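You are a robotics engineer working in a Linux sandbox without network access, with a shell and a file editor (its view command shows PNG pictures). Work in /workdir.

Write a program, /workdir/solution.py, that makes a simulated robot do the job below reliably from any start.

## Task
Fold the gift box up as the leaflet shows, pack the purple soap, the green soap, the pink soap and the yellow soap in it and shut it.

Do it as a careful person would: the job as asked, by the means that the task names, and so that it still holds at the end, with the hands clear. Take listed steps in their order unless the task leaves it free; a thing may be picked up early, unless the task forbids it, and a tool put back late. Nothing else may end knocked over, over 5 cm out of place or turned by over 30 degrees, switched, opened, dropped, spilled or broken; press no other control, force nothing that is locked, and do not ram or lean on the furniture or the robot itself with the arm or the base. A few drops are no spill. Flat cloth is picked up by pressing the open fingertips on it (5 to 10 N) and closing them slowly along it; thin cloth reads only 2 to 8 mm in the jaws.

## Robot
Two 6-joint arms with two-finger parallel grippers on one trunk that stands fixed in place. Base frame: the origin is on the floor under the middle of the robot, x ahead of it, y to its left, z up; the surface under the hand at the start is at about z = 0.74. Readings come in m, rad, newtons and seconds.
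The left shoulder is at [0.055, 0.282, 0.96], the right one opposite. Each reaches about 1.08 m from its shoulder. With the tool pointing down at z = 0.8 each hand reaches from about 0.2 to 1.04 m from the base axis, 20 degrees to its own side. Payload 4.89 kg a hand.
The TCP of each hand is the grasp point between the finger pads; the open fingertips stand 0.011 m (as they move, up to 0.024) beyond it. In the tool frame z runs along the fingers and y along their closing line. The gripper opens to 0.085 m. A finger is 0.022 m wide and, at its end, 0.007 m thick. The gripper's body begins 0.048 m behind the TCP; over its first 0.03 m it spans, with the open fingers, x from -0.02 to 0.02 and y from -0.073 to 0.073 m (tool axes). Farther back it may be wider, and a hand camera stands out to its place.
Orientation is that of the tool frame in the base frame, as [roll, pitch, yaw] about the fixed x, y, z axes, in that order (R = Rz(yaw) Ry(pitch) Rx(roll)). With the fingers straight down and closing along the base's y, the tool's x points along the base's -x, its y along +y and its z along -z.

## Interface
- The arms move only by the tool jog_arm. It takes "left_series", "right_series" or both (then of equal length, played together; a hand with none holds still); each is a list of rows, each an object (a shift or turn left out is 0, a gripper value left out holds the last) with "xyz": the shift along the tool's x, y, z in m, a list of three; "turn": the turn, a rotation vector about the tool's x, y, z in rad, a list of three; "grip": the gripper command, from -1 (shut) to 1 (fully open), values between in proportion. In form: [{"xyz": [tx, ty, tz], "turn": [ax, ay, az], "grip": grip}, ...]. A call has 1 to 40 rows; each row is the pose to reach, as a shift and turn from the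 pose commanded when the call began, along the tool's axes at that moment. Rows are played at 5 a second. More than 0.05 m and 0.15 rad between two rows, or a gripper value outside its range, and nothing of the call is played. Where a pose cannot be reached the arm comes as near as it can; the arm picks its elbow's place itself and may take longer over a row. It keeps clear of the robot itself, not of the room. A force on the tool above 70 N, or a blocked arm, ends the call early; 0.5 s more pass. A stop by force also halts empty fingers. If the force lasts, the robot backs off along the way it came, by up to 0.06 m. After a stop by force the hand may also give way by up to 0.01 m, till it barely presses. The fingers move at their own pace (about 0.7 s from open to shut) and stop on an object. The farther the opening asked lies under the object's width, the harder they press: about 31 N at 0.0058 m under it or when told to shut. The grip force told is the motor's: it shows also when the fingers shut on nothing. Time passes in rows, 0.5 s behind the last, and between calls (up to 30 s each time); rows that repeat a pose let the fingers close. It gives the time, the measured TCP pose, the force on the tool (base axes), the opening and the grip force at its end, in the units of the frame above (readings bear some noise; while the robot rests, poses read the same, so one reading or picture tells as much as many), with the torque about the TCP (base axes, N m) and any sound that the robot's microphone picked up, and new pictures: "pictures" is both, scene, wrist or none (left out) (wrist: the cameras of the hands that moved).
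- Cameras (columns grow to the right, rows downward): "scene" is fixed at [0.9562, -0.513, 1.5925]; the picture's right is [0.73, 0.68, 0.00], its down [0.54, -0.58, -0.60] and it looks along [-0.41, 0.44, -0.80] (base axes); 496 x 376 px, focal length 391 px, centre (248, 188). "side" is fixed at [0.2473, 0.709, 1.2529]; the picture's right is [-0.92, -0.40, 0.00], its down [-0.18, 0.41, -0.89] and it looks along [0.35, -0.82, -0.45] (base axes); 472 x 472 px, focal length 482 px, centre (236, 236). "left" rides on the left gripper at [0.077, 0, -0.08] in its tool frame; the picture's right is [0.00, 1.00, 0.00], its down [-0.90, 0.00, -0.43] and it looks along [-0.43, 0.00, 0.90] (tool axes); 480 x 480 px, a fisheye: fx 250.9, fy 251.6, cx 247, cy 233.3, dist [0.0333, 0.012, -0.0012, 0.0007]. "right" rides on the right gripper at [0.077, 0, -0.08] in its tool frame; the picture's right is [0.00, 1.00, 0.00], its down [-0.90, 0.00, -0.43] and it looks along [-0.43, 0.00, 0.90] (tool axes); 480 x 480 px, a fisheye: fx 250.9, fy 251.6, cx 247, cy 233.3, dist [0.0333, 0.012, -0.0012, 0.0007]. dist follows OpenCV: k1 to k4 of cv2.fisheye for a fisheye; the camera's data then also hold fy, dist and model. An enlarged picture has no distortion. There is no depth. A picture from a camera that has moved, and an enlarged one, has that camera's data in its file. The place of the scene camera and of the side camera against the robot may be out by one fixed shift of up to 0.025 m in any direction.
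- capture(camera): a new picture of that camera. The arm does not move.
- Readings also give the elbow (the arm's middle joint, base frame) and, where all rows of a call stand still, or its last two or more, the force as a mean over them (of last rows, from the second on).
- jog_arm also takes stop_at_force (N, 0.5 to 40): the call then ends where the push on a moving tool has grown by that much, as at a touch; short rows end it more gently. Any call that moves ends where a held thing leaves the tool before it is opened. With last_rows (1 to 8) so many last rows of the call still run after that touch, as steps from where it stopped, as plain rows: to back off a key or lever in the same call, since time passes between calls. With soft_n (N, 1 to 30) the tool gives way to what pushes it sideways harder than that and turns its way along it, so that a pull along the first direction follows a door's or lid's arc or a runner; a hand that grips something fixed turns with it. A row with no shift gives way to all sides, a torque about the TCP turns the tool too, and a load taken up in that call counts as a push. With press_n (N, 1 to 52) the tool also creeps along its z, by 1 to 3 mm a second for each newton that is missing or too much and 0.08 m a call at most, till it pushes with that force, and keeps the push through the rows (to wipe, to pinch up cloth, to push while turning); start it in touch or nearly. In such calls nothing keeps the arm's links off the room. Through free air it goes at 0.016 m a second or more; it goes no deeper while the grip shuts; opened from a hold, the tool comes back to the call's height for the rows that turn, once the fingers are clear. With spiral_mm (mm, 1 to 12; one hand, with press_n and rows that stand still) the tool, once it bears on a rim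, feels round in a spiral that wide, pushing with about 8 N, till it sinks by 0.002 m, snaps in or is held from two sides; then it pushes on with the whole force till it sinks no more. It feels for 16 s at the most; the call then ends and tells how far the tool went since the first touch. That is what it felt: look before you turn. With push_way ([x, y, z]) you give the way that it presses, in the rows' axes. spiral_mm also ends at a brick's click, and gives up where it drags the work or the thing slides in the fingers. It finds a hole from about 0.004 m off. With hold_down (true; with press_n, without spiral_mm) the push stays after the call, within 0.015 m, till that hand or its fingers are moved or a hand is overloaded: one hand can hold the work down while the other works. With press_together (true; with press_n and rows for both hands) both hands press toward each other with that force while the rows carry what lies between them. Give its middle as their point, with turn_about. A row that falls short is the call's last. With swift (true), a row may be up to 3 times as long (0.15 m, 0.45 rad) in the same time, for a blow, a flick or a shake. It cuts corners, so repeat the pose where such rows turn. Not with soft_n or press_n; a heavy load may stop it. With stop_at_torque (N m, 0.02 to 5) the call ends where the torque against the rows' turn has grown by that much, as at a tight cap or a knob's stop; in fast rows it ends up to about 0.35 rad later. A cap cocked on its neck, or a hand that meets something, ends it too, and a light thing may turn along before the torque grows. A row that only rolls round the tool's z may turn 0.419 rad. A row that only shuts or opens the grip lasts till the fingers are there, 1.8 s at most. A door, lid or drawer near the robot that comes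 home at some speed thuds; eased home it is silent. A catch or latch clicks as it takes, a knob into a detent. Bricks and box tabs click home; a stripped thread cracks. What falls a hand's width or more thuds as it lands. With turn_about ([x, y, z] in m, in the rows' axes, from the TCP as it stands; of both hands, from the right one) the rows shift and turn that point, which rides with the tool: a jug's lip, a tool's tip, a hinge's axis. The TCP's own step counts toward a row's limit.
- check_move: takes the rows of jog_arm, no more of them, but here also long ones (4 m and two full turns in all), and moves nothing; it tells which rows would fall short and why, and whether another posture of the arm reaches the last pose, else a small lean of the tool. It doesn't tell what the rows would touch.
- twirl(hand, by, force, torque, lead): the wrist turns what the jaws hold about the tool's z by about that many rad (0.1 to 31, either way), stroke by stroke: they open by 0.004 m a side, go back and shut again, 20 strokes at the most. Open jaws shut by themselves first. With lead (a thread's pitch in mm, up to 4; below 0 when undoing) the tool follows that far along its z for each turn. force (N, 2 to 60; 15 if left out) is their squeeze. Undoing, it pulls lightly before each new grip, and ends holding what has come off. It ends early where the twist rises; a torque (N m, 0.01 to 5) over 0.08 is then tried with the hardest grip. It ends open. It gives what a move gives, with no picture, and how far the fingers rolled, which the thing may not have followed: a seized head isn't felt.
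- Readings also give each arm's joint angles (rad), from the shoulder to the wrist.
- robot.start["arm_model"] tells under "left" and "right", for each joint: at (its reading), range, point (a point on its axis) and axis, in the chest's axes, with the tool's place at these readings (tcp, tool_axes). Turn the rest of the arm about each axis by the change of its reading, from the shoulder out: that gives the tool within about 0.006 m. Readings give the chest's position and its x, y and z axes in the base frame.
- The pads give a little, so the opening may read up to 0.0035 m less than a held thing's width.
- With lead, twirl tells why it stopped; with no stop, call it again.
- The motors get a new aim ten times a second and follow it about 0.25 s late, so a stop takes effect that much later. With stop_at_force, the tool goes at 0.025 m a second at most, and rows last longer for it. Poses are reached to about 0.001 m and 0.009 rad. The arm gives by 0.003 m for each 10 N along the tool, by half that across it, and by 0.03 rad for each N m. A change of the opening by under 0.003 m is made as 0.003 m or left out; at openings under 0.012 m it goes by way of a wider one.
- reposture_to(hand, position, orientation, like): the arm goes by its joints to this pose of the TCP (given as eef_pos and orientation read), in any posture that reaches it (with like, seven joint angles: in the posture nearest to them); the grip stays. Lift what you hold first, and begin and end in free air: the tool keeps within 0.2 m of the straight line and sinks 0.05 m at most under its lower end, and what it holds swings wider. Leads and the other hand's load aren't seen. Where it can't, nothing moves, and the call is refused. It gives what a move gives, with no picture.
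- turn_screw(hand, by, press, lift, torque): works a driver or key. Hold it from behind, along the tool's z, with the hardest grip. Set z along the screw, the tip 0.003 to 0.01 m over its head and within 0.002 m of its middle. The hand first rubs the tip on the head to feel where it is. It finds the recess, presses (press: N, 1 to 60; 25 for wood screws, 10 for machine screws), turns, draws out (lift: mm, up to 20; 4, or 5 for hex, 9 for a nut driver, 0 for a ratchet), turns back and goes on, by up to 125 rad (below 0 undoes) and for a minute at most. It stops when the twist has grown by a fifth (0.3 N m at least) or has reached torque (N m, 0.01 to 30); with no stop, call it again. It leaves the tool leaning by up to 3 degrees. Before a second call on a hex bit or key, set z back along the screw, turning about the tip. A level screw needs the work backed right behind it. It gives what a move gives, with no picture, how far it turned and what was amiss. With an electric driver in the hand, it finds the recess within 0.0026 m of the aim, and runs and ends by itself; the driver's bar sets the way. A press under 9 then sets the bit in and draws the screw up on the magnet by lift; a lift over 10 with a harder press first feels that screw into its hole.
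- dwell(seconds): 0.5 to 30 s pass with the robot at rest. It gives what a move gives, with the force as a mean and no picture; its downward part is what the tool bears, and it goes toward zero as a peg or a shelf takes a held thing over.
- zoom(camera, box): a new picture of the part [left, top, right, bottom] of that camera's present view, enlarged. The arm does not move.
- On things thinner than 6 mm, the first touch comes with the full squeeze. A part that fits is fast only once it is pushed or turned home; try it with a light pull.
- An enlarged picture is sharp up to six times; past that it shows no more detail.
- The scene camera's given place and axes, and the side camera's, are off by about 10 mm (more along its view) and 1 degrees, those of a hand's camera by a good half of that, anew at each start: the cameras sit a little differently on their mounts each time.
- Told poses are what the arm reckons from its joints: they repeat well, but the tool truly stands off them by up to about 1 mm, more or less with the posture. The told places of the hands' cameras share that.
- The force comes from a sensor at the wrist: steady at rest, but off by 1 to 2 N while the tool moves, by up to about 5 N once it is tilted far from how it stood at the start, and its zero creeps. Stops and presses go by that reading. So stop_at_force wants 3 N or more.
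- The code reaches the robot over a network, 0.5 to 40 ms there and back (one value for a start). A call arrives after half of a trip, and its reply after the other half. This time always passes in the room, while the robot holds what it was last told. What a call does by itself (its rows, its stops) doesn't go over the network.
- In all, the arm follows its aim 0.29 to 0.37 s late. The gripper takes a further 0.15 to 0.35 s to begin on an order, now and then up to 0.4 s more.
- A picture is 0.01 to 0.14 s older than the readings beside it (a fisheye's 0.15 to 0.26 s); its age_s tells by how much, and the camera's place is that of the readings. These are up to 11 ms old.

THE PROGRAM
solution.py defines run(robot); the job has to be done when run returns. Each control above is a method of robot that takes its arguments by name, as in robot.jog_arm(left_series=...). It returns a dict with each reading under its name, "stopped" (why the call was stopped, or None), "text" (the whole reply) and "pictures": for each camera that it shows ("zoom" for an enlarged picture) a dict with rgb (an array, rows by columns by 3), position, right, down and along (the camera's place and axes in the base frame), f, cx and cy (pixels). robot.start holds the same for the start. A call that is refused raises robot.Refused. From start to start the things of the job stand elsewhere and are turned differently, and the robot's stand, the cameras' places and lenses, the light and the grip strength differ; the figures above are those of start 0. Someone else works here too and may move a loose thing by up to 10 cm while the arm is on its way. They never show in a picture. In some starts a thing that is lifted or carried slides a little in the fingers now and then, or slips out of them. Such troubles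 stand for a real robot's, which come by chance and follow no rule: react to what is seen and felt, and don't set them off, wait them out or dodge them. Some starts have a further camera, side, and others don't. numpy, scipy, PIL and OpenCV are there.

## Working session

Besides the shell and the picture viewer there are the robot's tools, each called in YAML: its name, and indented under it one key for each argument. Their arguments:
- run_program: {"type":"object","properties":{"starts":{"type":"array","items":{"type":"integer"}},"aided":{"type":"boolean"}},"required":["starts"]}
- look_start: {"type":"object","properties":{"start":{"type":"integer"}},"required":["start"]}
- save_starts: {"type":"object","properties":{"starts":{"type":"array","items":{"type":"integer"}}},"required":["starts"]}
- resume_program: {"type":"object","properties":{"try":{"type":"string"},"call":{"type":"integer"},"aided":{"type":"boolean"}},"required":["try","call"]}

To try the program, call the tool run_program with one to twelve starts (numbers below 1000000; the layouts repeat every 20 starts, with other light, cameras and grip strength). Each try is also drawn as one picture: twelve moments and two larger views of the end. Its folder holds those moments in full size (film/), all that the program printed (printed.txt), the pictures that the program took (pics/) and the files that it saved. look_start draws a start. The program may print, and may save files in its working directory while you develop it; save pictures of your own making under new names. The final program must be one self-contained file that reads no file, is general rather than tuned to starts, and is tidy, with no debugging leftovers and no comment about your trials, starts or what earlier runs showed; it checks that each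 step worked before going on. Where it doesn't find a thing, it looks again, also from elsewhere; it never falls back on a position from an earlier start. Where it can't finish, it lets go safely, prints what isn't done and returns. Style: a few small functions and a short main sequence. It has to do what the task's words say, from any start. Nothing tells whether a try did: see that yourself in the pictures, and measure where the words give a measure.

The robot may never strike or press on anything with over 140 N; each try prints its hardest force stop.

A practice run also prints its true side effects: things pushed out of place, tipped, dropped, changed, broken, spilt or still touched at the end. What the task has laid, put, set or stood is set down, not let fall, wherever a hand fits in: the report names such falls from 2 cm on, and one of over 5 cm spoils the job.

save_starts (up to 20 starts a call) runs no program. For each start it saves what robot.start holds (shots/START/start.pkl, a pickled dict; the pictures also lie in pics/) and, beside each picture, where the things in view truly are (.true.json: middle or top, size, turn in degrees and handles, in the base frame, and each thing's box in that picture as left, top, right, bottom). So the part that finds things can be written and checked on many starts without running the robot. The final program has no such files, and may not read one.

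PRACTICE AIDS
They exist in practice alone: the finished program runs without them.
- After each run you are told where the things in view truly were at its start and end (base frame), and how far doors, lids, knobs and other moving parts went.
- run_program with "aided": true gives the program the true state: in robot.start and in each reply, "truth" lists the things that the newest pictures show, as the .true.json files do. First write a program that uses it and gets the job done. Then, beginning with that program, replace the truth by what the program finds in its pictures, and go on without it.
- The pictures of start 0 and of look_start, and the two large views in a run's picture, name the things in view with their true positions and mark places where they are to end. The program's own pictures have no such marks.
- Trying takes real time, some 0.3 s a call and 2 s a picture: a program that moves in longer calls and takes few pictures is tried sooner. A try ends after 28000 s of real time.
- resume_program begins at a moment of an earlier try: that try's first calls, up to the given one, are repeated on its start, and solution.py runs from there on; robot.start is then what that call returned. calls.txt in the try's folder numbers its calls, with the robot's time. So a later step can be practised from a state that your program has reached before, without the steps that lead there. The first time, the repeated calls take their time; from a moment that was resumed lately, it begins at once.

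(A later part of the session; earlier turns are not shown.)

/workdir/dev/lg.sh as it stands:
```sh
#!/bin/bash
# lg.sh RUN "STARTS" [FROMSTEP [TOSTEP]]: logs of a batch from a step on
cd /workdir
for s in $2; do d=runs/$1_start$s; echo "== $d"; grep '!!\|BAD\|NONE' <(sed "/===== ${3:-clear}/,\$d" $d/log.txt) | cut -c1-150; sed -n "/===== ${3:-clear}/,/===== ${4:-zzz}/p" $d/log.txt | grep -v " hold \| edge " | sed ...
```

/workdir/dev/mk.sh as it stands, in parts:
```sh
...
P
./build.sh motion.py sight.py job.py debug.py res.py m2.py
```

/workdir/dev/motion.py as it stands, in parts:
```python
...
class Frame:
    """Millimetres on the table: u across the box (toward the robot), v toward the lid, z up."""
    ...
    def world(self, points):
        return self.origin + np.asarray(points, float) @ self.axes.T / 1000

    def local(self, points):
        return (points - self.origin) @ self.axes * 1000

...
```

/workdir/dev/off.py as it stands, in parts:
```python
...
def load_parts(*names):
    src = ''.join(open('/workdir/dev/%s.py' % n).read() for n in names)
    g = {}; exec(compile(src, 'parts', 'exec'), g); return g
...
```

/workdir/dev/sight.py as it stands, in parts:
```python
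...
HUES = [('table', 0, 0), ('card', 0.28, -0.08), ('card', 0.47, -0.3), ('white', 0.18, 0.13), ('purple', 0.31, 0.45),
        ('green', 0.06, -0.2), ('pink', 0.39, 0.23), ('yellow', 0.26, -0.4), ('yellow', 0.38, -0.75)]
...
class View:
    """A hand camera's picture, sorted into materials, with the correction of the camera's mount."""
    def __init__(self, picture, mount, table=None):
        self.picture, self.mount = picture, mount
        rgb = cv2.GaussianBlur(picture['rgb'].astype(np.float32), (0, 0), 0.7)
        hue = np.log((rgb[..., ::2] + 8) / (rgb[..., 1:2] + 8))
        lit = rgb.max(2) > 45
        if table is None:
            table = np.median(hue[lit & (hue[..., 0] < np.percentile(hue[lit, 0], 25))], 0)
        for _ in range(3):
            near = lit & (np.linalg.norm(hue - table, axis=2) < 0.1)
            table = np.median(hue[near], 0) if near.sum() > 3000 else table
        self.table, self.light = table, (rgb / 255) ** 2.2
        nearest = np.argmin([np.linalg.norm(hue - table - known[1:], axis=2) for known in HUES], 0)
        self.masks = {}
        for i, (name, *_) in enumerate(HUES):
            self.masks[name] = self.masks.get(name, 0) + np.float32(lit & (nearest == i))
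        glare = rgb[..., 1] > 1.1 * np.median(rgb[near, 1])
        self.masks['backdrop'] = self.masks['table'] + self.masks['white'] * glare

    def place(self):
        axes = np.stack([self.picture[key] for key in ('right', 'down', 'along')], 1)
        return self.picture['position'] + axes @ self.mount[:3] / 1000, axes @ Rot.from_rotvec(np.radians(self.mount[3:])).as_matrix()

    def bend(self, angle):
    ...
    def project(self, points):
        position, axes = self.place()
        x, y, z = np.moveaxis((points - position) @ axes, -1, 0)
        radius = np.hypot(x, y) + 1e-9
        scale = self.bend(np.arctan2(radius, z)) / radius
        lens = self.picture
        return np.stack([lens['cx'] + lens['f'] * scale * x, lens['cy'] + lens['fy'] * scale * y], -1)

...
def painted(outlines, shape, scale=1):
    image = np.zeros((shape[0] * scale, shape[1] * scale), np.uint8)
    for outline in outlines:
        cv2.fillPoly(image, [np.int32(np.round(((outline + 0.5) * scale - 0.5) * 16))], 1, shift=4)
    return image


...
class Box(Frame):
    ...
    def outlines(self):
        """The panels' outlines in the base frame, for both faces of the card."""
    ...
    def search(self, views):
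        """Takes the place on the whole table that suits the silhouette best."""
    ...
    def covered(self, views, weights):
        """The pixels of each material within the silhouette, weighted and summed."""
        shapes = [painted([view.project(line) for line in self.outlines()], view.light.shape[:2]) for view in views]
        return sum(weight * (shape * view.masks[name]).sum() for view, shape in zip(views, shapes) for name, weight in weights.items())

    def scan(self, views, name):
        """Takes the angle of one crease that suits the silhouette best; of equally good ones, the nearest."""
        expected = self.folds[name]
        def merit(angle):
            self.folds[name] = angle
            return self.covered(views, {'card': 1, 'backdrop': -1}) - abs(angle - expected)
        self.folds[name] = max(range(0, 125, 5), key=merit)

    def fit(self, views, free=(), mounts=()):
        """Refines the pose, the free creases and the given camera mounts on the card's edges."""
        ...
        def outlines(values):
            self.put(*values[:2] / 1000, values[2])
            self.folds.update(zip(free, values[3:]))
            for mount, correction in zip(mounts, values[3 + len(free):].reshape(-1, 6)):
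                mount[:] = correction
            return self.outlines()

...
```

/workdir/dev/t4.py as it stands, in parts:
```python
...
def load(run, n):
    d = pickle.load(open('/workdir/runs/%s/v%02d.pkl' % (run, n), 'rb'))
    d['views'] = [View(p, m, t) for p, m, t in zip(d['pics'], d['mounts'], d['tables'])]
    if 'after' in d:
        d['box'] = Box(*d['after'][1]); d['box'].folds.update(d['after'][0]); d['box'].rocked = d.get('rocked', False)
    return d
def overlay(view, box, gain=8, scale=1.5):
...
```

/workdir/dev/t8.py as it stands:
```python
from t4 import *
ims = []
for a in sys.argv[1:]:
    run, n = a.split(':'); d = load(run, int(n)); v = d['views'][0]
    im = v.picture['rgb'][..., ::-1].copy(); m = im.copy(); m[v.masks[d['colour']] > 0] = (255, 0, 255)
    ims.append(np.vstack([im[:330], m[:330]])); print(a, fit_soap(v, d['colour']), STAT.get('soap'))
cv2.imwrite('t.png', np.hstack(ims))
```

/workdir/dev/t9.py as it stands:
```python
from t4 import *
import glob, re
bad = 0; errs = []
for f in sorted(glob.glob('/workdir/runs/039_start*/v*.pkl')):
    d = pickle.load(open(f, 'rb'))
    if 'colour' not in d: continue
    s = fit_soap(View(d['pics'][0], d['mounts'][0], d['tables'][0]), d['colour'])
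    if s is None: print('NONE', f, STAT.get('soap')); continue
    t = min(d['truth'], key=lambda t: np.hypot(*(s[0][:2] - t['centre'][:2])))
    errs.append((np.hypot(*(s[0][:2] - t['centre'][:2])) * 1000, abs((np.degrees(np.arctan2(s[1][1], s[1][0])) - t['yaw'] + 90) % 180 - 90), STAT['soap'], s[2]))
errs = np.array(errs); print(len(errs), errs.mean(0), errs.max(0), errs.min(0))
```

View /workdir/dev/t.png

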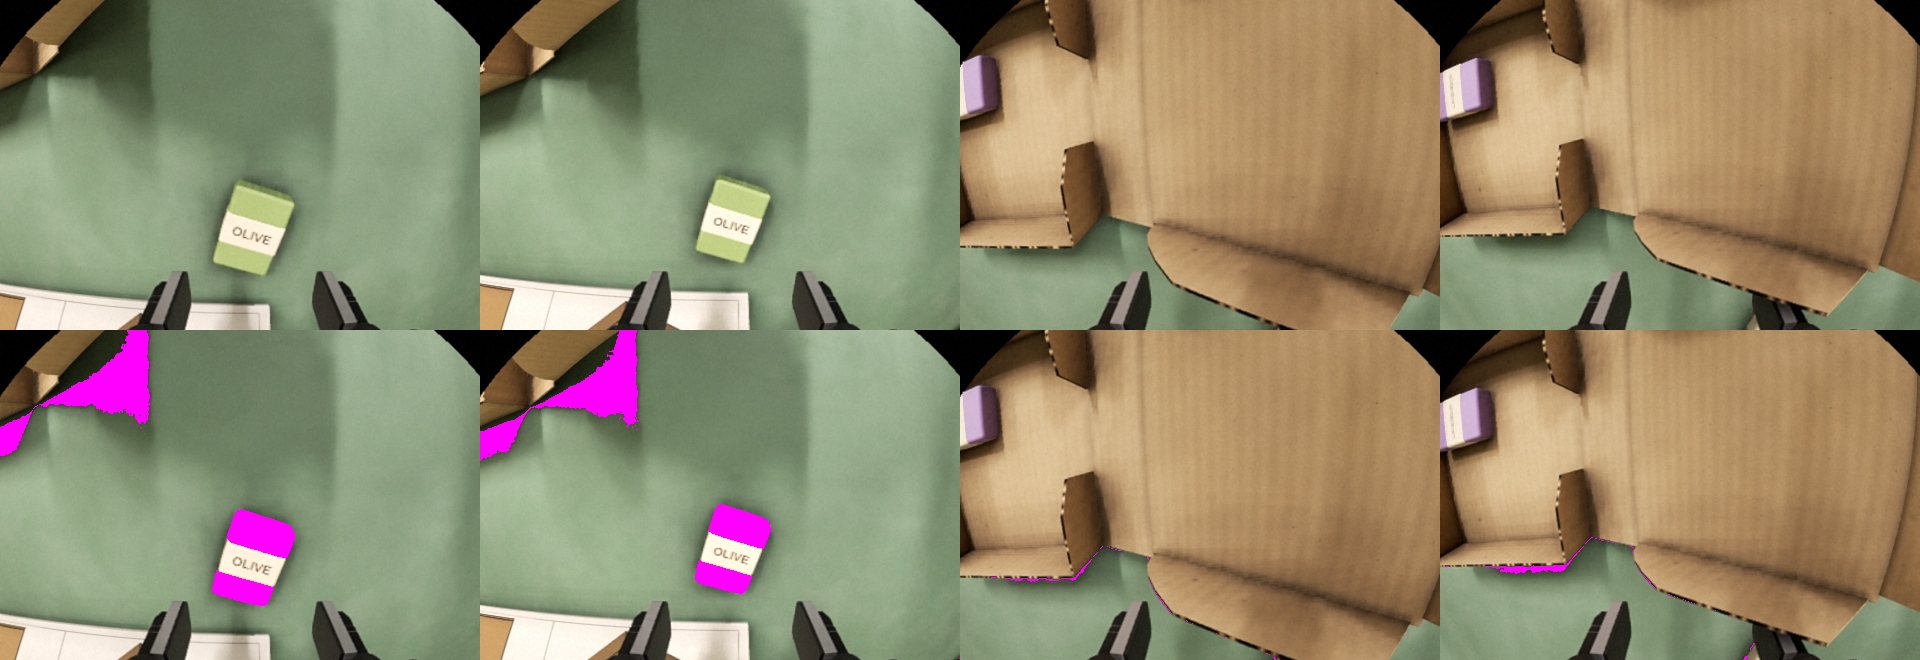

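```bash
cd /workdir && grep -h 'front=.* inner=' runs/0{39,40}_start*/log.txt | python3 -c "
import sys,re,numpy as np
A={0:[],1:[]}
for l in sys.stdin:
    m=re.search(r'err \[\s*(\S+)\s+(\S+?)\s*\] (\S+) front=(\S+)',l)
    f=float(m[4])
    if f<40: A[int(f>15)].append([float(m[i]) for i in (1,2,3)])
for k in A: a=np.array(A[k]); print(k,len(a),a.mean(0).round(2),a.std(0).round(2),a.min(0),a[:,1].max())
print(np.array(A[0])[:,1]);print(np.array(A[1])[:,1])
"
cd dev; cat t4.py; cat > t10.py <<'E'
from t4 import *
import glob
rows = []
for f in sorted(glob.glob('/workdir/runs/0[34][90]_start*/v*.pkl')):
    d = pickle.load(open(f, 'rb'))
    if 'colour' not in d or not d['truth']: continue
    v = View(d['pics'][0], d['mounts'][0], d['tables'][0])
    rgb = v.picture['rgb'].astype(float)
    tab = np.median(rgb[v.masks['table'] > 0, 1])
    soap = np.zeros((480, 480), np.uint8)
    for t in d['truth']:
        fr = Frame(*t['centre'][:2], t['yaw'])
        P = v.project(fr.world([(a, b, c) for a in (-25, 25) for b in (-35, 35) for c in (0, 24)]))
        cv2.fillConvexPoly(soap, cv2.convexHull(np.int32(P)), 1)
    for c in ('green', 'yellow', 'pink', 'purple'):
        m = cv2.morphologyEx(np.uint8(v.masks[c]), cv2.MORPH_OPEN, np.ones((5, 5))) > 0
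        a, b = rgb[m & (soap > 0), 1] / tab, rgb[m & (soap == 0), 1] / tab
        rows.append((c, c == d['colour'], len(a), *(np.percentile(a, (5, 50)) if len(a) else (0, 0)), len(b), *(np.percentile(b, (50, 95)) if len(b) else (0, 0)), f[14:-4]))
pickle.dump(rows, open('t10.pkl', 'wb'))
for c in ('green', 'yellow', 'pink', 'purple'):
    R = [r for r in rows if r[0] == c and r[1] and r[2] > 800]
    print(c, len(R), 'soap p5', np.percentile([r[3] for r in R], (0, 5, 50)).round(2).tolist(), 'med', np.percentile([r[4] for r in R], (0, 5, 50)).round(2).tolist())
    R = [r for r in rows if r[0] == c and r[5] > 500]
    print('  false', len(R), 'of', len(rows) // 4)
    for r in sorted(R, key=lambda r: -r[5] * r[6])[:8]: print('    ', r[5], '%.2f %.2f' % r[6:8], r[8], r[1])
E
python3 t10.py
```

```text
0 11 [-0.09 -0.3   0.09] [0.9  0.65 0.22] [-1.4 -1.1 -0.3] 0.9
1 19 [ 0.01 -0.87  0.21] [0.66 1.34 0.28] [-1.  -3.4 -0.4] 1.8
[-0.9  0.4 -0.7 -0.9  0.5  0.9 -1.1 -0.3  0.1 -0.4 -0.9]
[-3.4 -1.5 -1.3 -0.5 -0.3 -1.9  0.1 -2.4 -2.8  0.5 -1.8 -1.4 -0.6  1.8
 -1.5  1.3  0.6  0.1 -1.5]
from off import *
globals().update(load_parts('motion', 'sight'))
np.set_printoptions(suppress=True, precision=2, linewidth=200)
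def load(run, n):
    d = pickle.load(open('/workdir/runs/%s/v%02d.pkl' % (run, n), 'rb'))
    d['views'] = [View(p, m, t) for p, m, t in zip(d['pics'], d['mounts'], d['tables'])]
    if 'after' in d:
        d['box'] = Box(*d['after'][1]); d['box'].folds.update(d['after'][0]); d['box'].rocked = d.get('rocked', False)
    return d
def overlay(view, box, gain=8, scale=1.5):
    im = cv2.resize(view.picture['rgb'][..., ::-1], None, fx=scale, fy=scale, interpolation=cv2.INTER_CUBIC)
    o = box.outlines(); found, normals, pixels = find_edges(view, o, 5)
    P = view.project(np.vstack(o))
    f = lambda p: tuple(np.int32(((p + 0.5) * scale - 0.5) * 16).tolist())
    for p in P[::1]:
        if np.abs(p).max() < 1000: cv2.circle(im, f(p), 8, (255, 0, 0), -1, shift=4)
    for p, q in zip(P[found], pixels): cv2.line(im, f(p), f(p + (q - p) * gain), (0, 0, 255), 1, shift=4)
    return im
if __name__ == '__main__':
    ims = []
    for a in sys.argv[2:]:
        n, k = map(int, a.split(':')); d = load(sys.argv[1], n)
        ims.append(overlay(d['views'][k], d['box'])[:520] if 'box' in d else cv2.resize(d['pics'][0]['rgb'][..., ::-1], None, fx=1.5, fy=1.5)[:520])
    ims += [ims[0] * 0] * (len(ims) % 2)
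    cv2.imwrite('t.png', np.vstack([np.hstack(ims[i:i + 2]) for i in range(0, len(ims), 2)]))
green 106 soap p5 [0.51, 0.57, 0.74] med [1.0, 1.1, 1.28]
  false 57 of 375
     5159 0.41 0.50 040_start13/v51 True
     5048 0.42 0.51 040_start13/v99 True
     5075 0.41 0.50 040_start13/v67 True
     5037 0.42 0.50 040_start13/v55 True
     4950 0.42 0.51 040_start13/v75 True
     5057 0.41 0.50 040_start13/v39 True
     4985 0.42 0.51 040_start13/v95 True
     4918 0.42 0.50 040_start13/v91 True
yellow 83 soap p5 [0.35, 0.4, 0.86] med [1.22, 1.3, 1.44]
  false 12 of 375
     1468 1.47 1.61 040_start11/v58 True
     1457 1.46 1.59 040_start11/v57 True
     512 1.48 1.58 040_start11/v56 True
     1596 0.39 0.43 039_start8/v44 True
     1198 0.37 0.40 039_start16/v35 False
     1040 0.36 0.41 040_start16/v34 False
     534 0.57 0.61 039_start8/v42 False
     630 0.41 0.45 040_start10/v51 True
pink 74 soap p5 [0.26, 0.31, 0.81] med [0.98, 1.09, 1.22]
  false 0 of 375
purple 79 soap p5 [0.34, 0.39, 0.63] med [0.78, 0.88, 1.0]
  false 0 of 375
```

```bash
cd /workdir && dev/lg.sh 040 11 pack shut | cut -c1-120; cd dev && python3 t8.py 040_start11:55 040_start11:56 040_start11:57 040_start11:58
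```

```text
== runs/040_start11
#243 449       !! stopped in row 3 (left hand): the held thing left the tool; the commanded pose is now the measured one
#258 474       !! heard: click, click
#360 675 ===== pack
#366 684 v38 purple (548 445) w42 r0.7 err [-1.4 -1.1] 1 z10 tilt 0
#369 687 v39 purple (548 446) w42 r0.6 err [-1. 0.] 0 z10 tilt 0
#374 698 !! heard: thud
#374 698 !! stopped in row 16 (left hand): the held thing left the tool; the commanded pose is now the measured one
#376 699 v40 purple (609 225) w42 r0.9 err [0.8 -2.1] 0 z10 tilt 0
#376 699 packed purple False [44.6 -201. 0. ] BW=29? FW=90 IW=92 LLW=93? lid=5? flap=52 RLW=94? WT=88
#381 705 v41 purple (607 225) w42 r0.4 err [-1.1 -1.7] -0 z10 tilt 0
#384 709 v42 purple (608 224) w42 r0.7 err [0.1 -3.3] 0 z10 tilt 0
#393 725 v43 ok n114 m0.35 x102 (654 24 -90.0) err [0.2 2. ] 0.0 | BW=29 FW=90 IW=92 LLW=93? lid=5? flap=52? RLW=94? WT=
#399 733 v44 purple (624 53) w42 r0.9 err [0.5 -0.6] -1 z12 tilt 0
#399 733 packed purple True [30.3 -29.4 0. ] BW=29 FW=90 IW=92 LLW=93? lid=5? flap=52? RLW=94? WT=88
#404 743 v45 green (756 481) w42 r0.5 err [0.2 -1.2] 1 z10 tilt 0
#408 750 !! stopped in row 3 (left hand): the held thing left the tool; the commanded pose is now the measured one
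#410 751 v46 green (760 466) w42 r0.6 err [-0.2 -0.3] -0 z10 tilt 0
#410 751 packed green False [-106.3 -441.6 0. ] BW=29 FW=90 IW=92? LLW=93 lid=5 flap=52 RLW=94 WT=88
#415 756 v47 green (760 466) w42 r0.3 err [0.4 -0.5] -0 z10 tilt 0
#418 759 v48 green (760 465) w42 r0.4 err [-0.3 -1.3] -0 z10 tilt 0
#426 776 v49 ok n114 m0.34 x108 (654 24 -90.1) err [0.3 2.1] -0.1 | BW=29 FW=90 IW=92 LLW=93? lid=5? flap=52? RLW=94? WT
#432 784 v50 green (685 56) w42 r1.0 err [-0.1 -1.4] 1 z12 tilt 0
#432 784 packed green True [-31.1 -31.7 0. ] BW=29 FW=90 IW=92 LLW=93? lid=5? flap=52? RLW=94? WT=88
#438 794 v51 pink (621 -390) w42 r0.6 err [-1.9 0.2] 0 z10 tilt 0
#446 809 v52 BAD n178 m1.05 x482 (654 24 -90.1) err [0.3 2.1] -0.1 | BW=29 FW=90 IW=92 LLW=93 lid=5 flap=52? RLW=94 WT=8
#449 812 v53 ok n164 m0.58 x186 (654 25 -90.1) err [-0.4 1.1] -0.1 | BW=29 FW=90? IW=92 LLW=93 lid=5 flap=52? RLW=94 WT=
#455 820 v54 pink (624 -9) w42 r0.2 err [0.1 0.7] -1 z12 tilt 0
#455 820 packed pink True [30.3 34.3 0. ] BW=29 FW=90 IW=92 LLW=93? lid=5? flap=52? RLW=94 WT=88
#461 831 v55 yellow (756 -390) w42 r0.5 err [-1.5 1. ] -1 z10 tilt 0
#466 842 !! heard: thud
#466 842 !! stopped in row 8 (right hand): the held thing left the tool; the commanded pose is now the measured one
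#468 843 v56 yellow (739 -401) w42 r0.7 err [-20. -11.5] 19 z196 tilt 0
#468 843 packed yellow False [-85. 426.3 0. ] BW=29? FW=90? IW=92? LLW=93? lid=5? flap=52? RLW=94? WT=88?
#473 849 v57 yellow (738 -400) w42 r0.9 err [-21.1 -9.8] 14 z196 tilt 0
#476 851 v58 yellow (738 -400) w42 r0.3 err [-20.6 -10.3] 18 z196 tilt 0
#484 866 v59 BAD n168 m1.07 x430 (654 25 -90.1) err [-0.4 1.1] -0.1 | BW=29 FW=90 IW=92 LLW=93 lid=5 flap=52? RLW=94 WT=
#487 868 v60 ok n168 m0.61 x176 (654 25 -90.1) err [-0.5 1.1] -0.1 | BW=29 FW=90? IW=92 LLW=93 lid=5 flap=52? RLW=94 WT=
#493 877 v61 yellow (686 -10) w42 r0.7 err [0.6 0.3] -2 z12 tilt 180
#493 877 packed yellow True [-31.2 34.5 0. ] BW=29 FW=90 IW=92 LLW=93 lid=5? flap=52? RLW=94? WT=88
#493 877 ===== shut
040_start11:55 (array([ 0.76, -0.39,  0.74]), array([ 1.  , -0.01,  0.  ]), 42) 0.5419756862712201
040_start11:56 (array([ 0.74, -0.4 ,  0.74]), array([0.94, 0.34, 0.  ]), 42) 0.6545122755800303
040_start11:57 (array([ 0.74, -0.4 ,  0.74]), array([0.97, 0.25, 0.  ]), 42) 0.8824662396654377
040_start11:58 (array([ 0.74, -0.4 ,  0.74]), array([0.95, 0.32, 0.  ]), 42) 0.34728591698396427
```

View /workdir/dev/t.png

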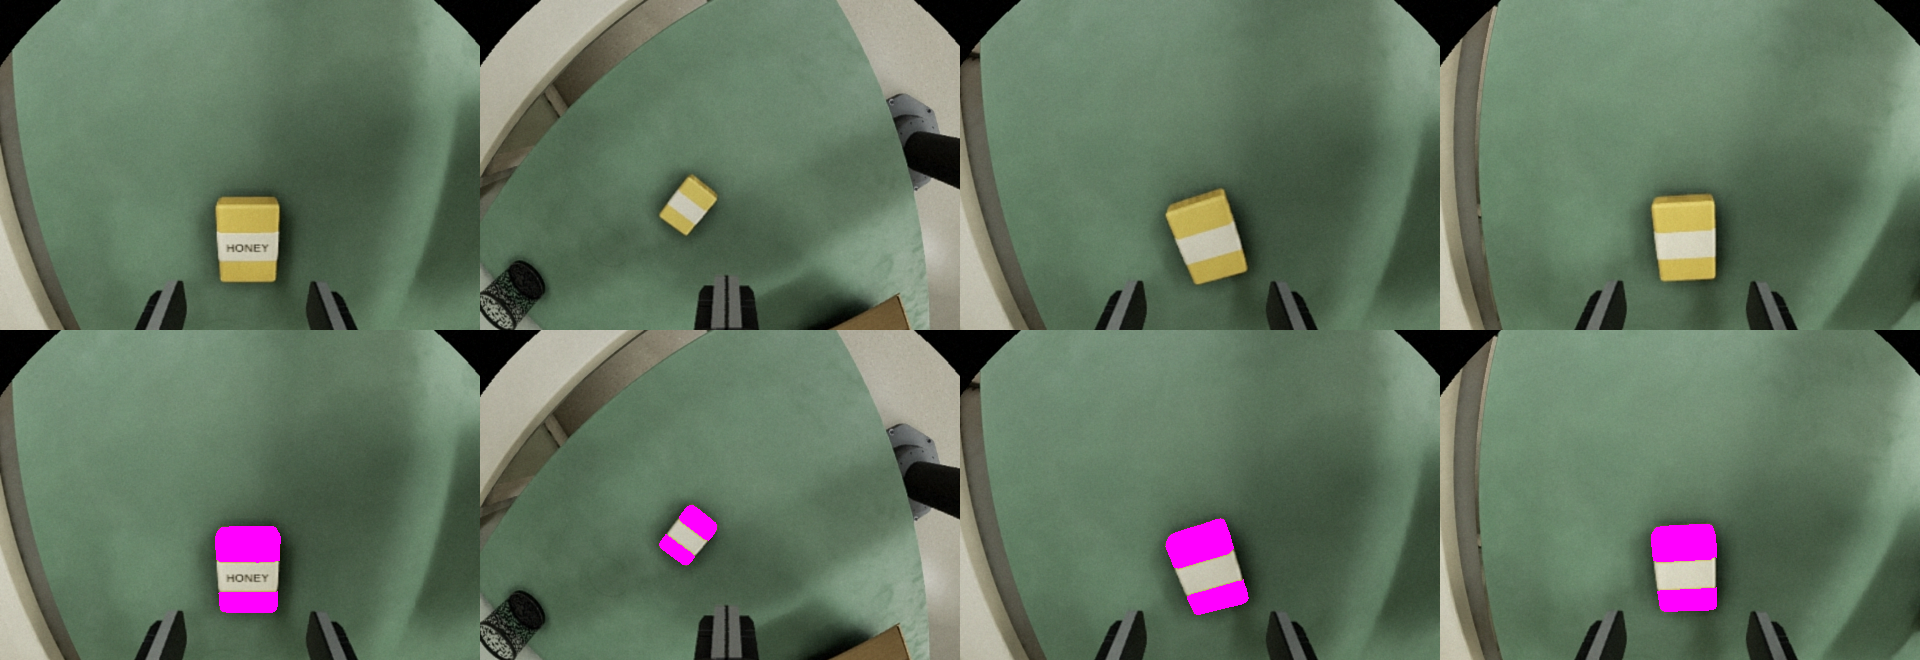

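```bash
cd /workdir && for s in 7 10 11 12 14 16 17 18 19; do echo "== $s"; grep -B1 '===== pack' runs/040_start$s/log.txt | head -1 | sed -E 's/  */ /g; s/ [LR][BF]E=[0-9]+\??//g; s/ [LR]S=[0-9]+\??//g; s/ FW=[0-9]+\?? IW=[0-9]+\??//' | cut -c1-150;  sed -n '/===== shut/,$p' runs/040_start$s/log.txt | grep ' v[0-9]* \|top\|!!' | sed -E 's/  */ /g; s/ [LR][BF]E=[0-9]+\??//g; s/ [LR]S=[0-9]+\??//g; s/ FW=[0-9]+\?? IW=[0-9]+\??//' | cut -c1-150; done; grep -h 'thud\|left the tool' runs/040_start*/log.txt | wc -l; for s in 7 10 11 12 13 14 15 16 17 18 19; do echo $s $(sed -n '/===== clear/,/===== square/p;/===== pack/,/===== shut/p' runs/040_start$s/log.txt | grep -c 'left the tool'); done | tr '\n' ';'
```

```text
== 7
#357 675 v38 ok n174 m0.37 x163 (694 30 -90.5) err [ 0.5 -0.3] -0.0 back=33 | BW=30 LLW=93? lid=4 flap=54 RLW=94? WT=87
#472 855 v58 ok n180 m0.41 x228 (695 31 -90.5) err [ 0.4 -0.7] -0.0 back=29 lid=7 | BW=30? LLW=93? lid=4? flap=54 RLW=94? WT=87
#481 876 shot backstop BW=85 LLW=93? lid=68 flap=76 RLW=94? WT=87 tilt 0
#487 897 top l tip [ -0.1 -55.1 56.7] F [-0.8 0.4 -0.4] gap 0.0
#494 914 v59 ok n141 m0.29 x258 (695 32 -90.7) err [0.3 0.6] 0.3 lid=90 | BW=88 LLW=93 lid=92 flap=88 RLW=94 WT=87
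== 10
#370 678 v40 ok n151 m0.34 x1040 (687 27 -88.6) err [-0.3 -0.1] -0.4 back=32 | BW=29 LLW=93? lid=2? flap=53 RLW=93? WT=88
#459 821 v54 ok n169 m0.33 x1198 (688 27 -88.6) err [-0.6 -0.1] -0.4 back=30 lid=3 | BW=29? LLW=93? lid=4? flap=53 RLW=93? WT=88
#468 842 shot backstop BW=85 LLW=93? lid=68 flap=72 RLW=93? WT=88 tilt 0
#474 863 top l tip [ -0.4 -54.7 57.4] F [-0.2 0.4 0. ] gap 0.0
#481 879 v55 ok n153 m0.34 x242 (688 28 -88.2) err [-0. 1.1] -0.2 lid=90 | BW=88 LLW=93 lid=92 flap=88 RLW=93 WT=88
== 11
#360 675 v37 ok n186 m0.40 x149 (654 24 -89.9) err [0.2 2. ] 0.1 back=33 | BW=29 LLW=93? lid=5? flap=52 RLW=94? WT=88
#498 885 v62 ok n201 m0.39 x126 (654 24 -90.0) err [0.2 2. ] 0.0 back=32 lid=0 | BW=29? LLW=93? lid=5? flap=52 RLW=94? WT=88
#507 905 shot backstop BW=85 LLW=92? lid=68 flap=68 RLW=93? WT=88 tilt 0
#513 928 top l tip [ 0.5 -55. 56.7] F [-0.9 -1.1 0.1] gap 0.0
#520 944 v63 ok n192 m0.42 x211 (655 25 -90.0) err [-0.8 1.5] -0.0 lid=95 | BW=88 LLW=92 lid=92 flap=88 RLW=93 WT=88
== 12
#344 659 v35 ok n146 m0.37 x121 (649 26 -89.3) err [0.2 0.2] 0.2 back=34 | BW=31 LLW=94? lid=2? flap=52 RLW=94? WT=88
#435 811 v50 ok n159 m0.31 x154 (649 26 -89.4) err [ 0. -0.1] 0.2 back=31 lid=5 | BW=31? LLW=94? lid=4? flap=52 RLW=94? WT=88
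#444 833 shot backstop BW=85 LLW=94? lid=68 flap=72 RLW=94? WT=88 tilt 0
#450 854 top l tip [ 0. -55.6 56.4] F [0.5 0.2 0. ] gap 0.0
#457 870 v51 ok n192 m0.42 x220 (650 27 -89.2) err [-0.5 2.1] -0.2 lid=95 | BW=88 LLW=94 lid=92 flap=88 RLW=93 WT=88
== 14
#336 653 v33 ok n169 m0.41 x911 (583 26 -85.5) err [2.4 1.7] 0.4 back=32 | BW=30 LLW=94? lid=2? flap=52 RLW=94? WT=87
#427 804 v48 ok n181 m0.51 x1315 (583 28 -85.7) err [1.9 0.3] 0.2 back=28 lid=6 | BW=30? LLW=94? lid=4? flap=52 RLW=94? WT=87
#436 825 shot backstop BW=86 LLW=94? lid=68 flap=67 RLW=93? WT=87 tilt 0
#442 847 top l tip [ -0.3 -54.7 56.1] F [-0.5 -0.1 1.6] gap 0.0
#449 862 v49 ok n192 m0.33 x386 (583 28 -85.2) err [1.9 2. ] 0.8 lid=90 | BW=88 LLW=94 lid=92 flap=88 RLW=93 WT=87
== 16
#322 610 v32 ok n158 m0.27 x269 (646 -28 90.0) err [ 1.3 -1.9] 0.0 back=31 | BW=30 LLW=93? lid=5 flap=55 RLW=93? WT=89
#416 757 v48 ok n144 m0.33 x331 (646 -28 90.0) err [ 1.3 -2.2] 0.0 back=28 lid=6 | BW=30? LLW=93? lid=5? flap=55 RLW=93? WT=89
#425 778 shot backstop BW=85 LLW=93? lid=68 flap=72 RLW=93? WT=89 tilt 0
#431 799 top r tip [ -0.1 -54.8 56.8] F [0.3 1. 1.3] gap 0.0
#438 814 v49 ok n81 m0.57 x950 (644 -33 89.9) err [ 2.6 -3.1] -0.1 lid=91 | BW=88 LLW=93 lid=92 flap=88 RLW=92 WT=89
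== 17
#313 613 v31 ok n170 m0.39 x156 (693 25 -88.5) err [0.2 1.2] 0.2 back=32 | BW=29 LLW=93? lid=4? flap=53 RLW=93? WT=87
#409 770 v47 ok n183 m0.38 x195 (693 25 -88.5) err [0.1 1.3] 0.1 back=28 lid=8 | BW=29? LLW=93? lid=4? flap=53 RLW=93? WT=87
#418 790 shot backstop BW=85 LLW=93? lid=68 flap=75 RLW=93? WT=87 tilt 0
#424 812 top l tip [ -0. -55.3 56.3] F [-1.3 -0.6 0.3] gap 0.0
#431 828 v48 ok n188 m0.35 x132 (693 25 -88.2) err [0.2 1. ] -0.2 lid=95 | BW=88 LLW=92 lid=92 flap=88 RLW=93 WT=87
== 18
#334 645 v34 ok n166 m0.35 x117 (645 17 -88.1) err [2.1 0.1] 0.3 back=33 | BW=30 LLW=94? lid=2? flap=52 RLW=92? WT=87
#422 790 v48 ok n190 m0.30 x135 (645 17 -88.2) err [ 2.1 -0.1] 0.3 back=28 lid=7 | BW=30? LLW=94? lid=3? flap=52 RLW=92? WT=87
#431 812 shot backstop BW=85 LLW=94? lid=68 flap=74 RLW=91? WT=87 tilt 0
#437 833 top l tip [ -0.2 -55.1 56.4] F [ 0.1 -0. -0.6] gap 0.0
#444 848 v49 ok n185 m0.40 x160 (645 17 -88.2) err [1.4 2.6] -0.2 lid=95 | BW=88 LLW=94 lid=92 flap=88 RLW=91 WT=87
== 19
#341 650 v35 ok n161 m0.30 x147 (539 28 -87.2) err [-0.3 0.4] -0.1 back=33 | BW=30 LLW=94? lid=2? flap=52 RLW=93? WT=88
#438 804 v52 ok n185 m0.36 x211 (539 27 -87.1) err [-0.2 0.7] -0.1 back=29 lid=5 | BW=30? LLW=94? lid=4? flap=52 RLW=93? WT=88
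#447 824 shot backstop BW=85 LLW=93? lid=68 flap=71 RLW=93? WT=88 tilt 0
#453 846 top l tip [ 0.1 -54.3 56.6] F [ 0.7 -0.2 0. ] gap 0.0
#460 861 v53 ok n189 m0.43 x245 (540 28 -87.5) err [0.2 2.3] -0.5 lid=95 | BW=88 LLW=93 lid=92 flap=88 RLW=93 WT=88
26
7 3;10 0;11 3;12 0;13 0;14 0;15 0;16 0;17 0;18 0;19 0;
```

```bash
cd /workdir/dev && cat > t11.py <<'E'
from t4 import *
ims = []
for a in sys.argv[1:]:
    run, n = a.split(':'); d = load(run, int(n)); v = d['views'][0]; box = d['box']
    sh = painted([v.project(l) for l in box.outlines()], (480, 480))
    im = overlay(v, box, scale=1)
    m = v.picture['rgb'][..., ::-1].copy()
    m[(v.masks['table'] > 0) & (sh > 0)] = (0, 0, 255); m[(v.masks['card'] == 0) & (v.masks['table'] == 0) & (sh > 0)] = (255, 0, 0); m[(v.masks['backdrop'] == 0) & (sh == 0)] //= 3
    ims.append(np.vstack([im, m]))
cv2.imwrite('t.png', np.hstack(ims))
E
python3 t11.py 040_start10:54 040_start14:48 040_start16:49 040_start16:20
cd ..; grep -h ' v[0-9]* ok' runs/040_start*/log.txt | python3 -c "
import sys,re,numpy as np
A=np.array([[float(x) for x in re.search(r' n(\d+) m(\S+) x(\d+)',l).groups()] for l in sys.stdin])
A=A[A[:,0]<330]
print(len(A)); print(np.sort(A[:,0])[:12]); print(np.sort(A[:,1])[-12:]); print(np.sort(A[:,2])[-12:])"
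```

```text
339
[ 73.  81.  96.  97.  97. 100. 102. 102. 103. 107. 107. 109.]
[0.56 0.56 0.57 0.57 0.58 0.6  0.61 0.62 0.64 0.65 0.71 0.77]
[1040. 1066. 1081. 1086. 1149. 1160. 1198. 1221. 1233. 1238. 1285. 1315.]
```

View /workdir/dev/t.png

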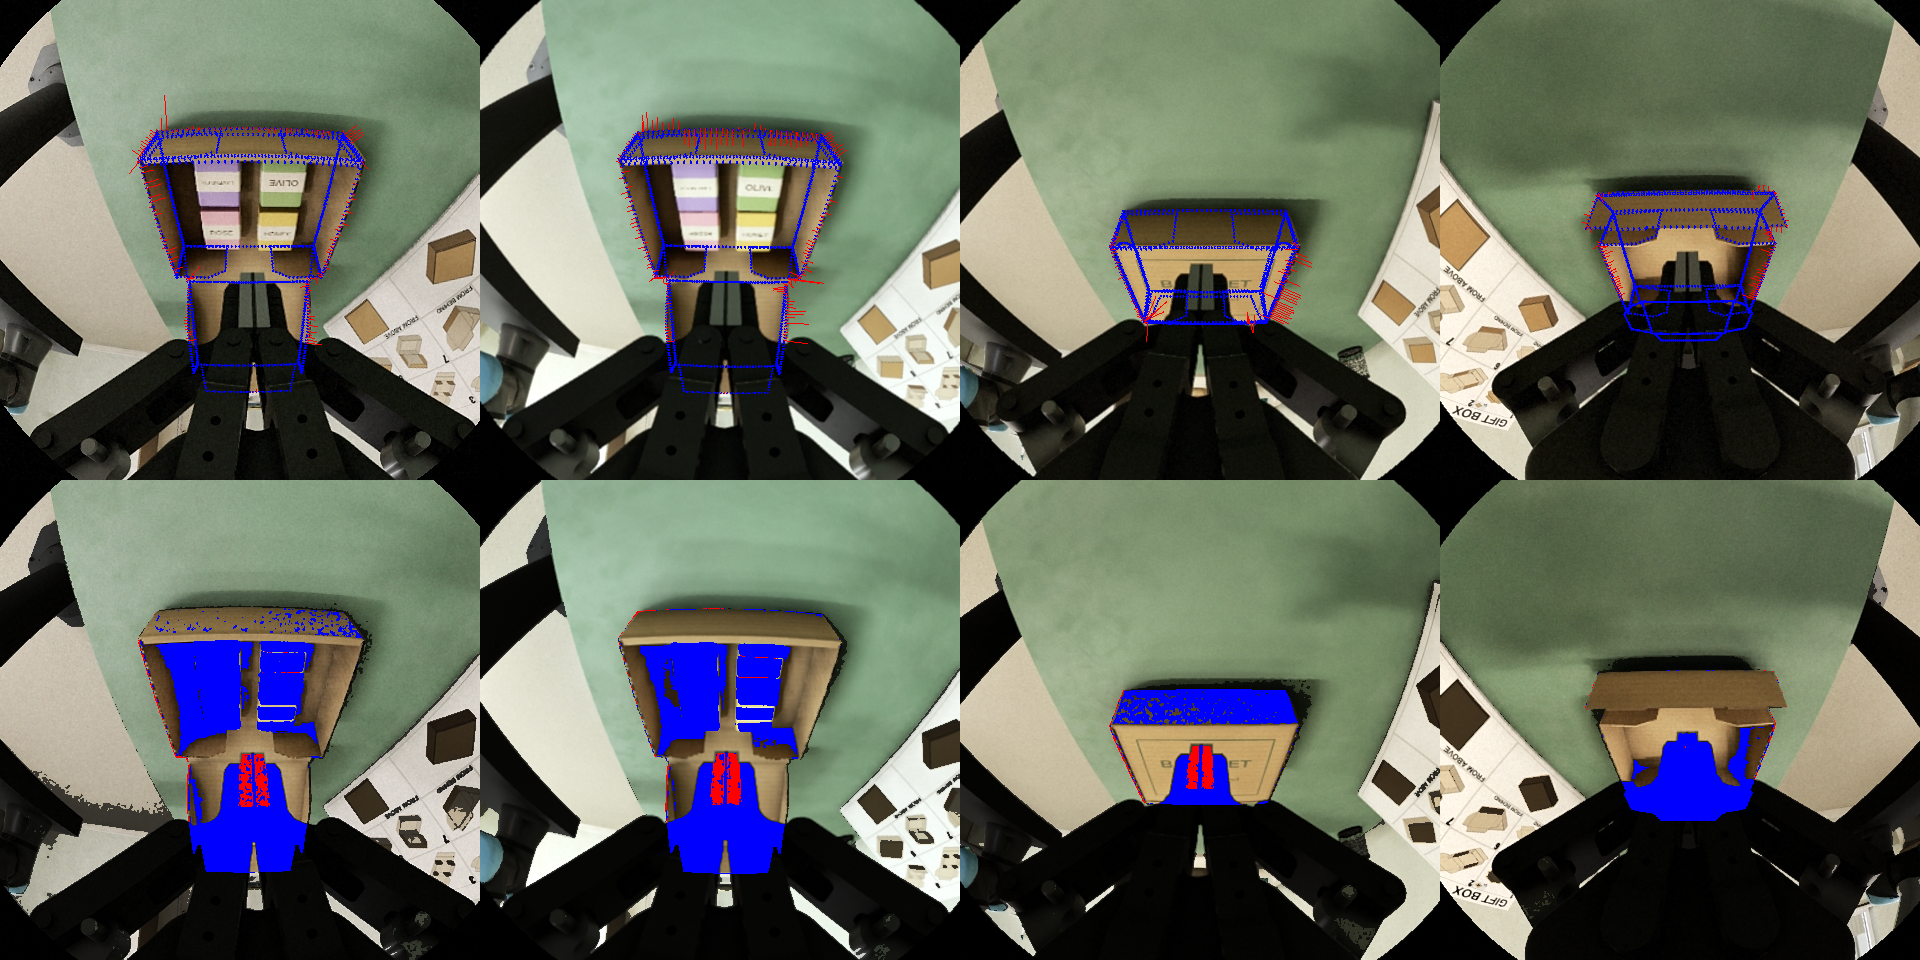

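```bash
cd /workdir/dev && python3 - <<'P'
s = open('sight.py').read()
old = s[s.index("        self.table, self.light = table"):s.index("    def place(self):")]
new = '''        self.table, self.light = table, (rgb / 255) ** 2.2
        nearest = np.argmin([np.linalg.norm(hue - table - known[1:], axis=2) for known in HUES], 0)
        names = np.where(lit, np.array([known[0] for known in HUES])[nearest], '')
        brightness = rgb[..., 1] / np.median(rgb[near, 1])
        names[(names == 'yellow') & (brightness < 0.7)] = 'card'
        names[(names == 'green') & (brightness < 0.7)] = 'table'
        fingers = names[int(picture['cy']) + 15:, int(picture['cx']) - 30:int(picture['cx']) + 30]
        fingers[fingers == 'table'] = ''
        self.masks = {name: np.float32(names == name) for name, *_ in HUES}
        self.masks['backdrop'] = self.masks['table'] + self.masks['white'] * (brightness > 1.1)

'''
open('sight.py', 'w').write(s.replace(old, new))
P
cat > t12.py <<'E'
import sys, glob, pickle, numpy as np
from multiprocessing import Pool
from off import load_parts
G = {k: load_parts('motion', k) for k in ('sight_040', 'sight')}
def one(f):
    d = pickle.load(open(f, 'rb'))
    if 'after' not in d or len(d['pics']) > 2 or 'gift box' not in d['truth']: return None
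    out = []
    for k, g in G.items():
        views = [g['View'](p, m, t) for p, m, t in zip(d['pics'], d['mounts'], d['tables'])]
        box = g['Box'](*d['before'][1]); box.folds.update(d['before'][0]); box.rocked = d.get('rocked', False)
        for n in d['free']: box.scan(views, n)
        mis = box.fit(views, d['free'])
        e = -box.local(np.array(d['truth']['gift box']['centre']))[:2]
        out.append([len(mis), np.median(np.abs(mis)), box.covered(views, {'table': 1}) / len(views), *e, box.heading, *[box.folds[n] for n in d['free']]])
    return f[14:-4], d['free'], d.get('rocked', False), out
if __name__ == '__main__':
    with Pool(4) as p: R = [r for r in p.map(one, sorted(glob.glob('/workdir/runs/%s_start*/v*.pkl' % sys.argv[1]))) if r]
    pickle.dump(R, open('t12.pkl', 'wb'))
    np.set_printoptions(suppress=True, precision=2, linewidth=200)
    for i, k in enumerate(G):
        A = np.array([r[3][i][:5] for r in R]); B = np.array([r[3][i][:5] for r in R if not r[2]])
        print(k, len(A), 'n', np.sort(A[:, 0])[:6], 'm', np.sort(A[:, 1])[-6:], 'x', np.sort(A[:, 2])[-6:]); print('   err rms', np.sqrt((B[:, 3:] ** 2).mean(0)), 'p99', np.percentile(np.abs(B[:, 3:]), 99, axis=0))
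    for r in R:
        a, b = r[3]
        if np.abs(np.subtract(a[3:5], b[3:5])).max() > 1.5 or (len(a) > 6 and np.abs(np.subtract(a[6:], b[6:])).max() > 5): print(r[0], r[1], np.array(a).round(1), np.array(b).round(1))
E
nproc; time OMP_NUM_THREADS=1 python3 t12.py 040; sed -i 's/039_start\*/0[34][90]_start*/' t9.py; python3 t9.py
```

```text
2
sight_040 372 n [ 73.  81.  96.  97.  97. 100.] m [0.71 0.76 0.89 0.9  1.04 1.05] x [1203. 1221. 1233. 1238. 1285. 1314.]
   err rms [1.02 1.12] p99 [2.73 3.11]
sight 372 n [ 97.  97. 103. 104. 106. 107.] m [0.97 1.01 1.04 1.07 1.3  1.33] x [ 574.  589.  595.  763.  830. 1689.]
   err rms [1.02 1.1 ] p99 [2.79 2.75]
040_start14/v48 ('back', 'lid') [ 181.     0.5 1314.     1.9    0.3  -85.7   28.1    6.5] [188.    0.4 202.    2.1   2.4 -85.6  30.    3.7]
040_start15/v27 ('front', 'inner') [119.    0.3  56.    0.1   4.1 -86.4  46.7  19.3] [237.    0.2 163.   -0.   -0.1 -86.5  50.4  15.3]
NONE /workdir/runs/040_start13/v101.pkl 0.43152174153716677
NONE /workdir/runs/040_start13/v102.pkl 0.43152174153716677
NONE /workdir/runs/040_start13/v41.pkl 0.8444120221252616
NONE /workdir/runs/040_start13/v42.pkl 0.8444120221252616
NONE /workdir/runs/040_start13/v45.pkl 0.8202193940578044
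NONE /workdir/runs/040_start13/v46.pkl 0.8202193940578044
NONE /workdir/runs/040_start13/v49.pkl 0.4554978010650636
NONE /workdir/runs/040_start13/v50.pkl 0.4554978010650636
NONE /workdir/runs/040_start13/v53.pkl 0.8476772268565629
NONE /workdir/runs/040_start13/v54.pkl 0.8476772268565629
NONE /workdir/runs/040_start13/v57.pkl 0.9091267757826128
NONE /workdir/runs/040_start13/v58.pkl 17.015451155446232
NONE /workdir/runs/040_start13/v61.pkl 0.8143531841127736
NONE /workdir/runs/040_start13/v62.pkl 16.4503027380162
NONE /workdir/runs/040_start13/v65.pkl 0.5631602382869895
NONE /workdir/runs/040_start13/v66.pkl 0.5631602382869895
NONE /workdir/runs/040_start13/v69.pkl 0.8412929568135028
NONE /workdir/runs/040_start13/v70.pkl 0.8412929568135028
NONE /workdir/runs/040_start13/v73.pkl 0.8459131007103278
NONE /workdir/runs/040_start13/v74.pkl 17.071367576607315
NONE /workdir/runs/040_start13/v77.pkl 0.4668615489262877
NONE /workdir/runs/040_start13/v78.pkl 0.4668615489262877
NONE /workdir/runs/040_start13/v81.pkl 0.4834554216969991
NONE /workdir/runs/040_start13/v82.pkl 16.829724260444994
NONE /workdir/runs/040_start13/v85.pkl 0.9204278479243396
NONE /workdir/runs/040_start13/v86.pkl 0.9204278479243396
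NONE /workdir/runs/040_start13/v89.pkl 13.196696972081384
NONE /workdir/runs/040_start13/v90.pkl 14.965140551367135
NONE /workdir/runs/040_start13/v93.pkl 0.4720819721893009
NONE /workdir/runs/040_start13/v94.pkl 17.007437321024
NONE /workdir/runs/040_start13/v97.pkl 0.4181692456655621
NONE /workdir/runs/040_start13/v98.pkl 0.4181692456655621
343 [ 2.33  0.98  0.72 41.94] [23.59 19.1   2.78 42.  ] [ 0.13  0.    0.16 20.  ]
real	1m56.277s
user	3m41.916s
sys	0m5.953s
```

```bash
cd /workdir/dev; python3 - <<'P'
import pickle, numpy as np
np.set_printoptions(suppress=True, precision=2, linewidth=200)
R = pickle.load(open('t12.pkl','rb'))
for r in R:
    a,b = r[3]
    if b[1]>0.68 or b[2]>500: print(r[0], r[1], np.array(a).round(2), np.array(b).round(2))
P
```

```text
040_start10/v45 () [111.     0.32 353.    -0.04  -0.77 -88.66] [ 111.      0.31 1689.     -0.     -0.76  -88.62]
040_start10/v49 () [166.     0.53 348.     0.4    0.1  -88.07] [153.     0.77 463.     0.51   0.57 -88.2 ]
040_start10/v52 () [171.     0.4  336.     0.52  -0.02 -88.08] [157.     0.7  428.     0.61   0.55 -88.18]
040_start11/v52 () [178.     1.05 481.    -0.77   2.3  -90.03] [159.     1.33 595.    -0.78   2.47 -90.11]
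040_start11/v59 () [169.     1.04 448.    -0.43   2.33 -89.97] [151.     1.3  521.    -0.48   1.94 -89.93]
040_start12/v41 () [102.     0.3  160.     0.05  -0.32 -89.51] [106.     0.31 568.     0.01  -0.27 -89.55]
040_start12/v45 () [173.     0.71 454.    -0.34   0.98 -89.09] [154.     1.01 544.    -0.25   1.15 -89.11]
040_start12/v48 () [176.     0.6  448.    -0.17   1.53 -89.06] [159.     0.97 559.    -0.21   1.62 -89.09]
040_start14/v39 () [110.     0.38 152.     2.72   1.17 -86.02] [109.     0.34 763.     2.74   1.27 -86.  ]
040_start14/v42 () [138.     0.65 346.     1.66   0.83 -85.39] [146.     0.6  518.     1.76   1.29 -85.56]
040_start16/v35 () [145.     0.76  97.     1.65  -1.93  90.51] [128.     0.86  80.     1.81  -2.38  90.28]
040_start16/v38 () [153.     0.39  91.     1.9   -2.65  90.31] [136.     0.73 429.     1.99  -2.56  90.31]
040_start16/v49 ('lid',) [ 81.     0.57 950.     2.59  -3.13  89.91  90.68] [ 97.     0.72 160.     2.41  -1.75  89.28  90.  ]
040_start18/v46 () [171.     0.56 318.     2.79   1.08 -87.88] [163.     0.7  371.     2.81   1.44 -87.94]
040_start19/v42 () [113.     0.3  759.    -0.12   0.4  -87.23] [113.     0.28 589.    -0.1    0.41 -87.23]
040_start19/v45 () [149.     0.9  315.     0.61   1.87 -86.91] [152.     1.04 411.     0.6    1.92 -86.92]
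040_start19/v49 () [167.     0.89 413.     0.63   2.92 -87.03] [164.     1.07 479.     0.63   3.21 -87.09]
040_start7/v47 () [109.     0.4  224.     0.74  -0.79 -90.66] [108.     0.41 830.     0.79  -0.72 -90.69]
040_start7/v51 () [169.     0.39 490.     0.53  -0.84 -89.93] [151.     0.7  509.     0.63  -0.35 -90.01]
040_start7/v56 () [170.     0.45 554.     0.3   -0.85 -89.9 ] [149.     0.66 574.     0.34  -0.73 -89.91]
```

```bash
cd /workdir/dev && python3 t11.py 040_start10:45 040_start11:52 040_start19:49 040_start12:45
```

```text
(no output)
```

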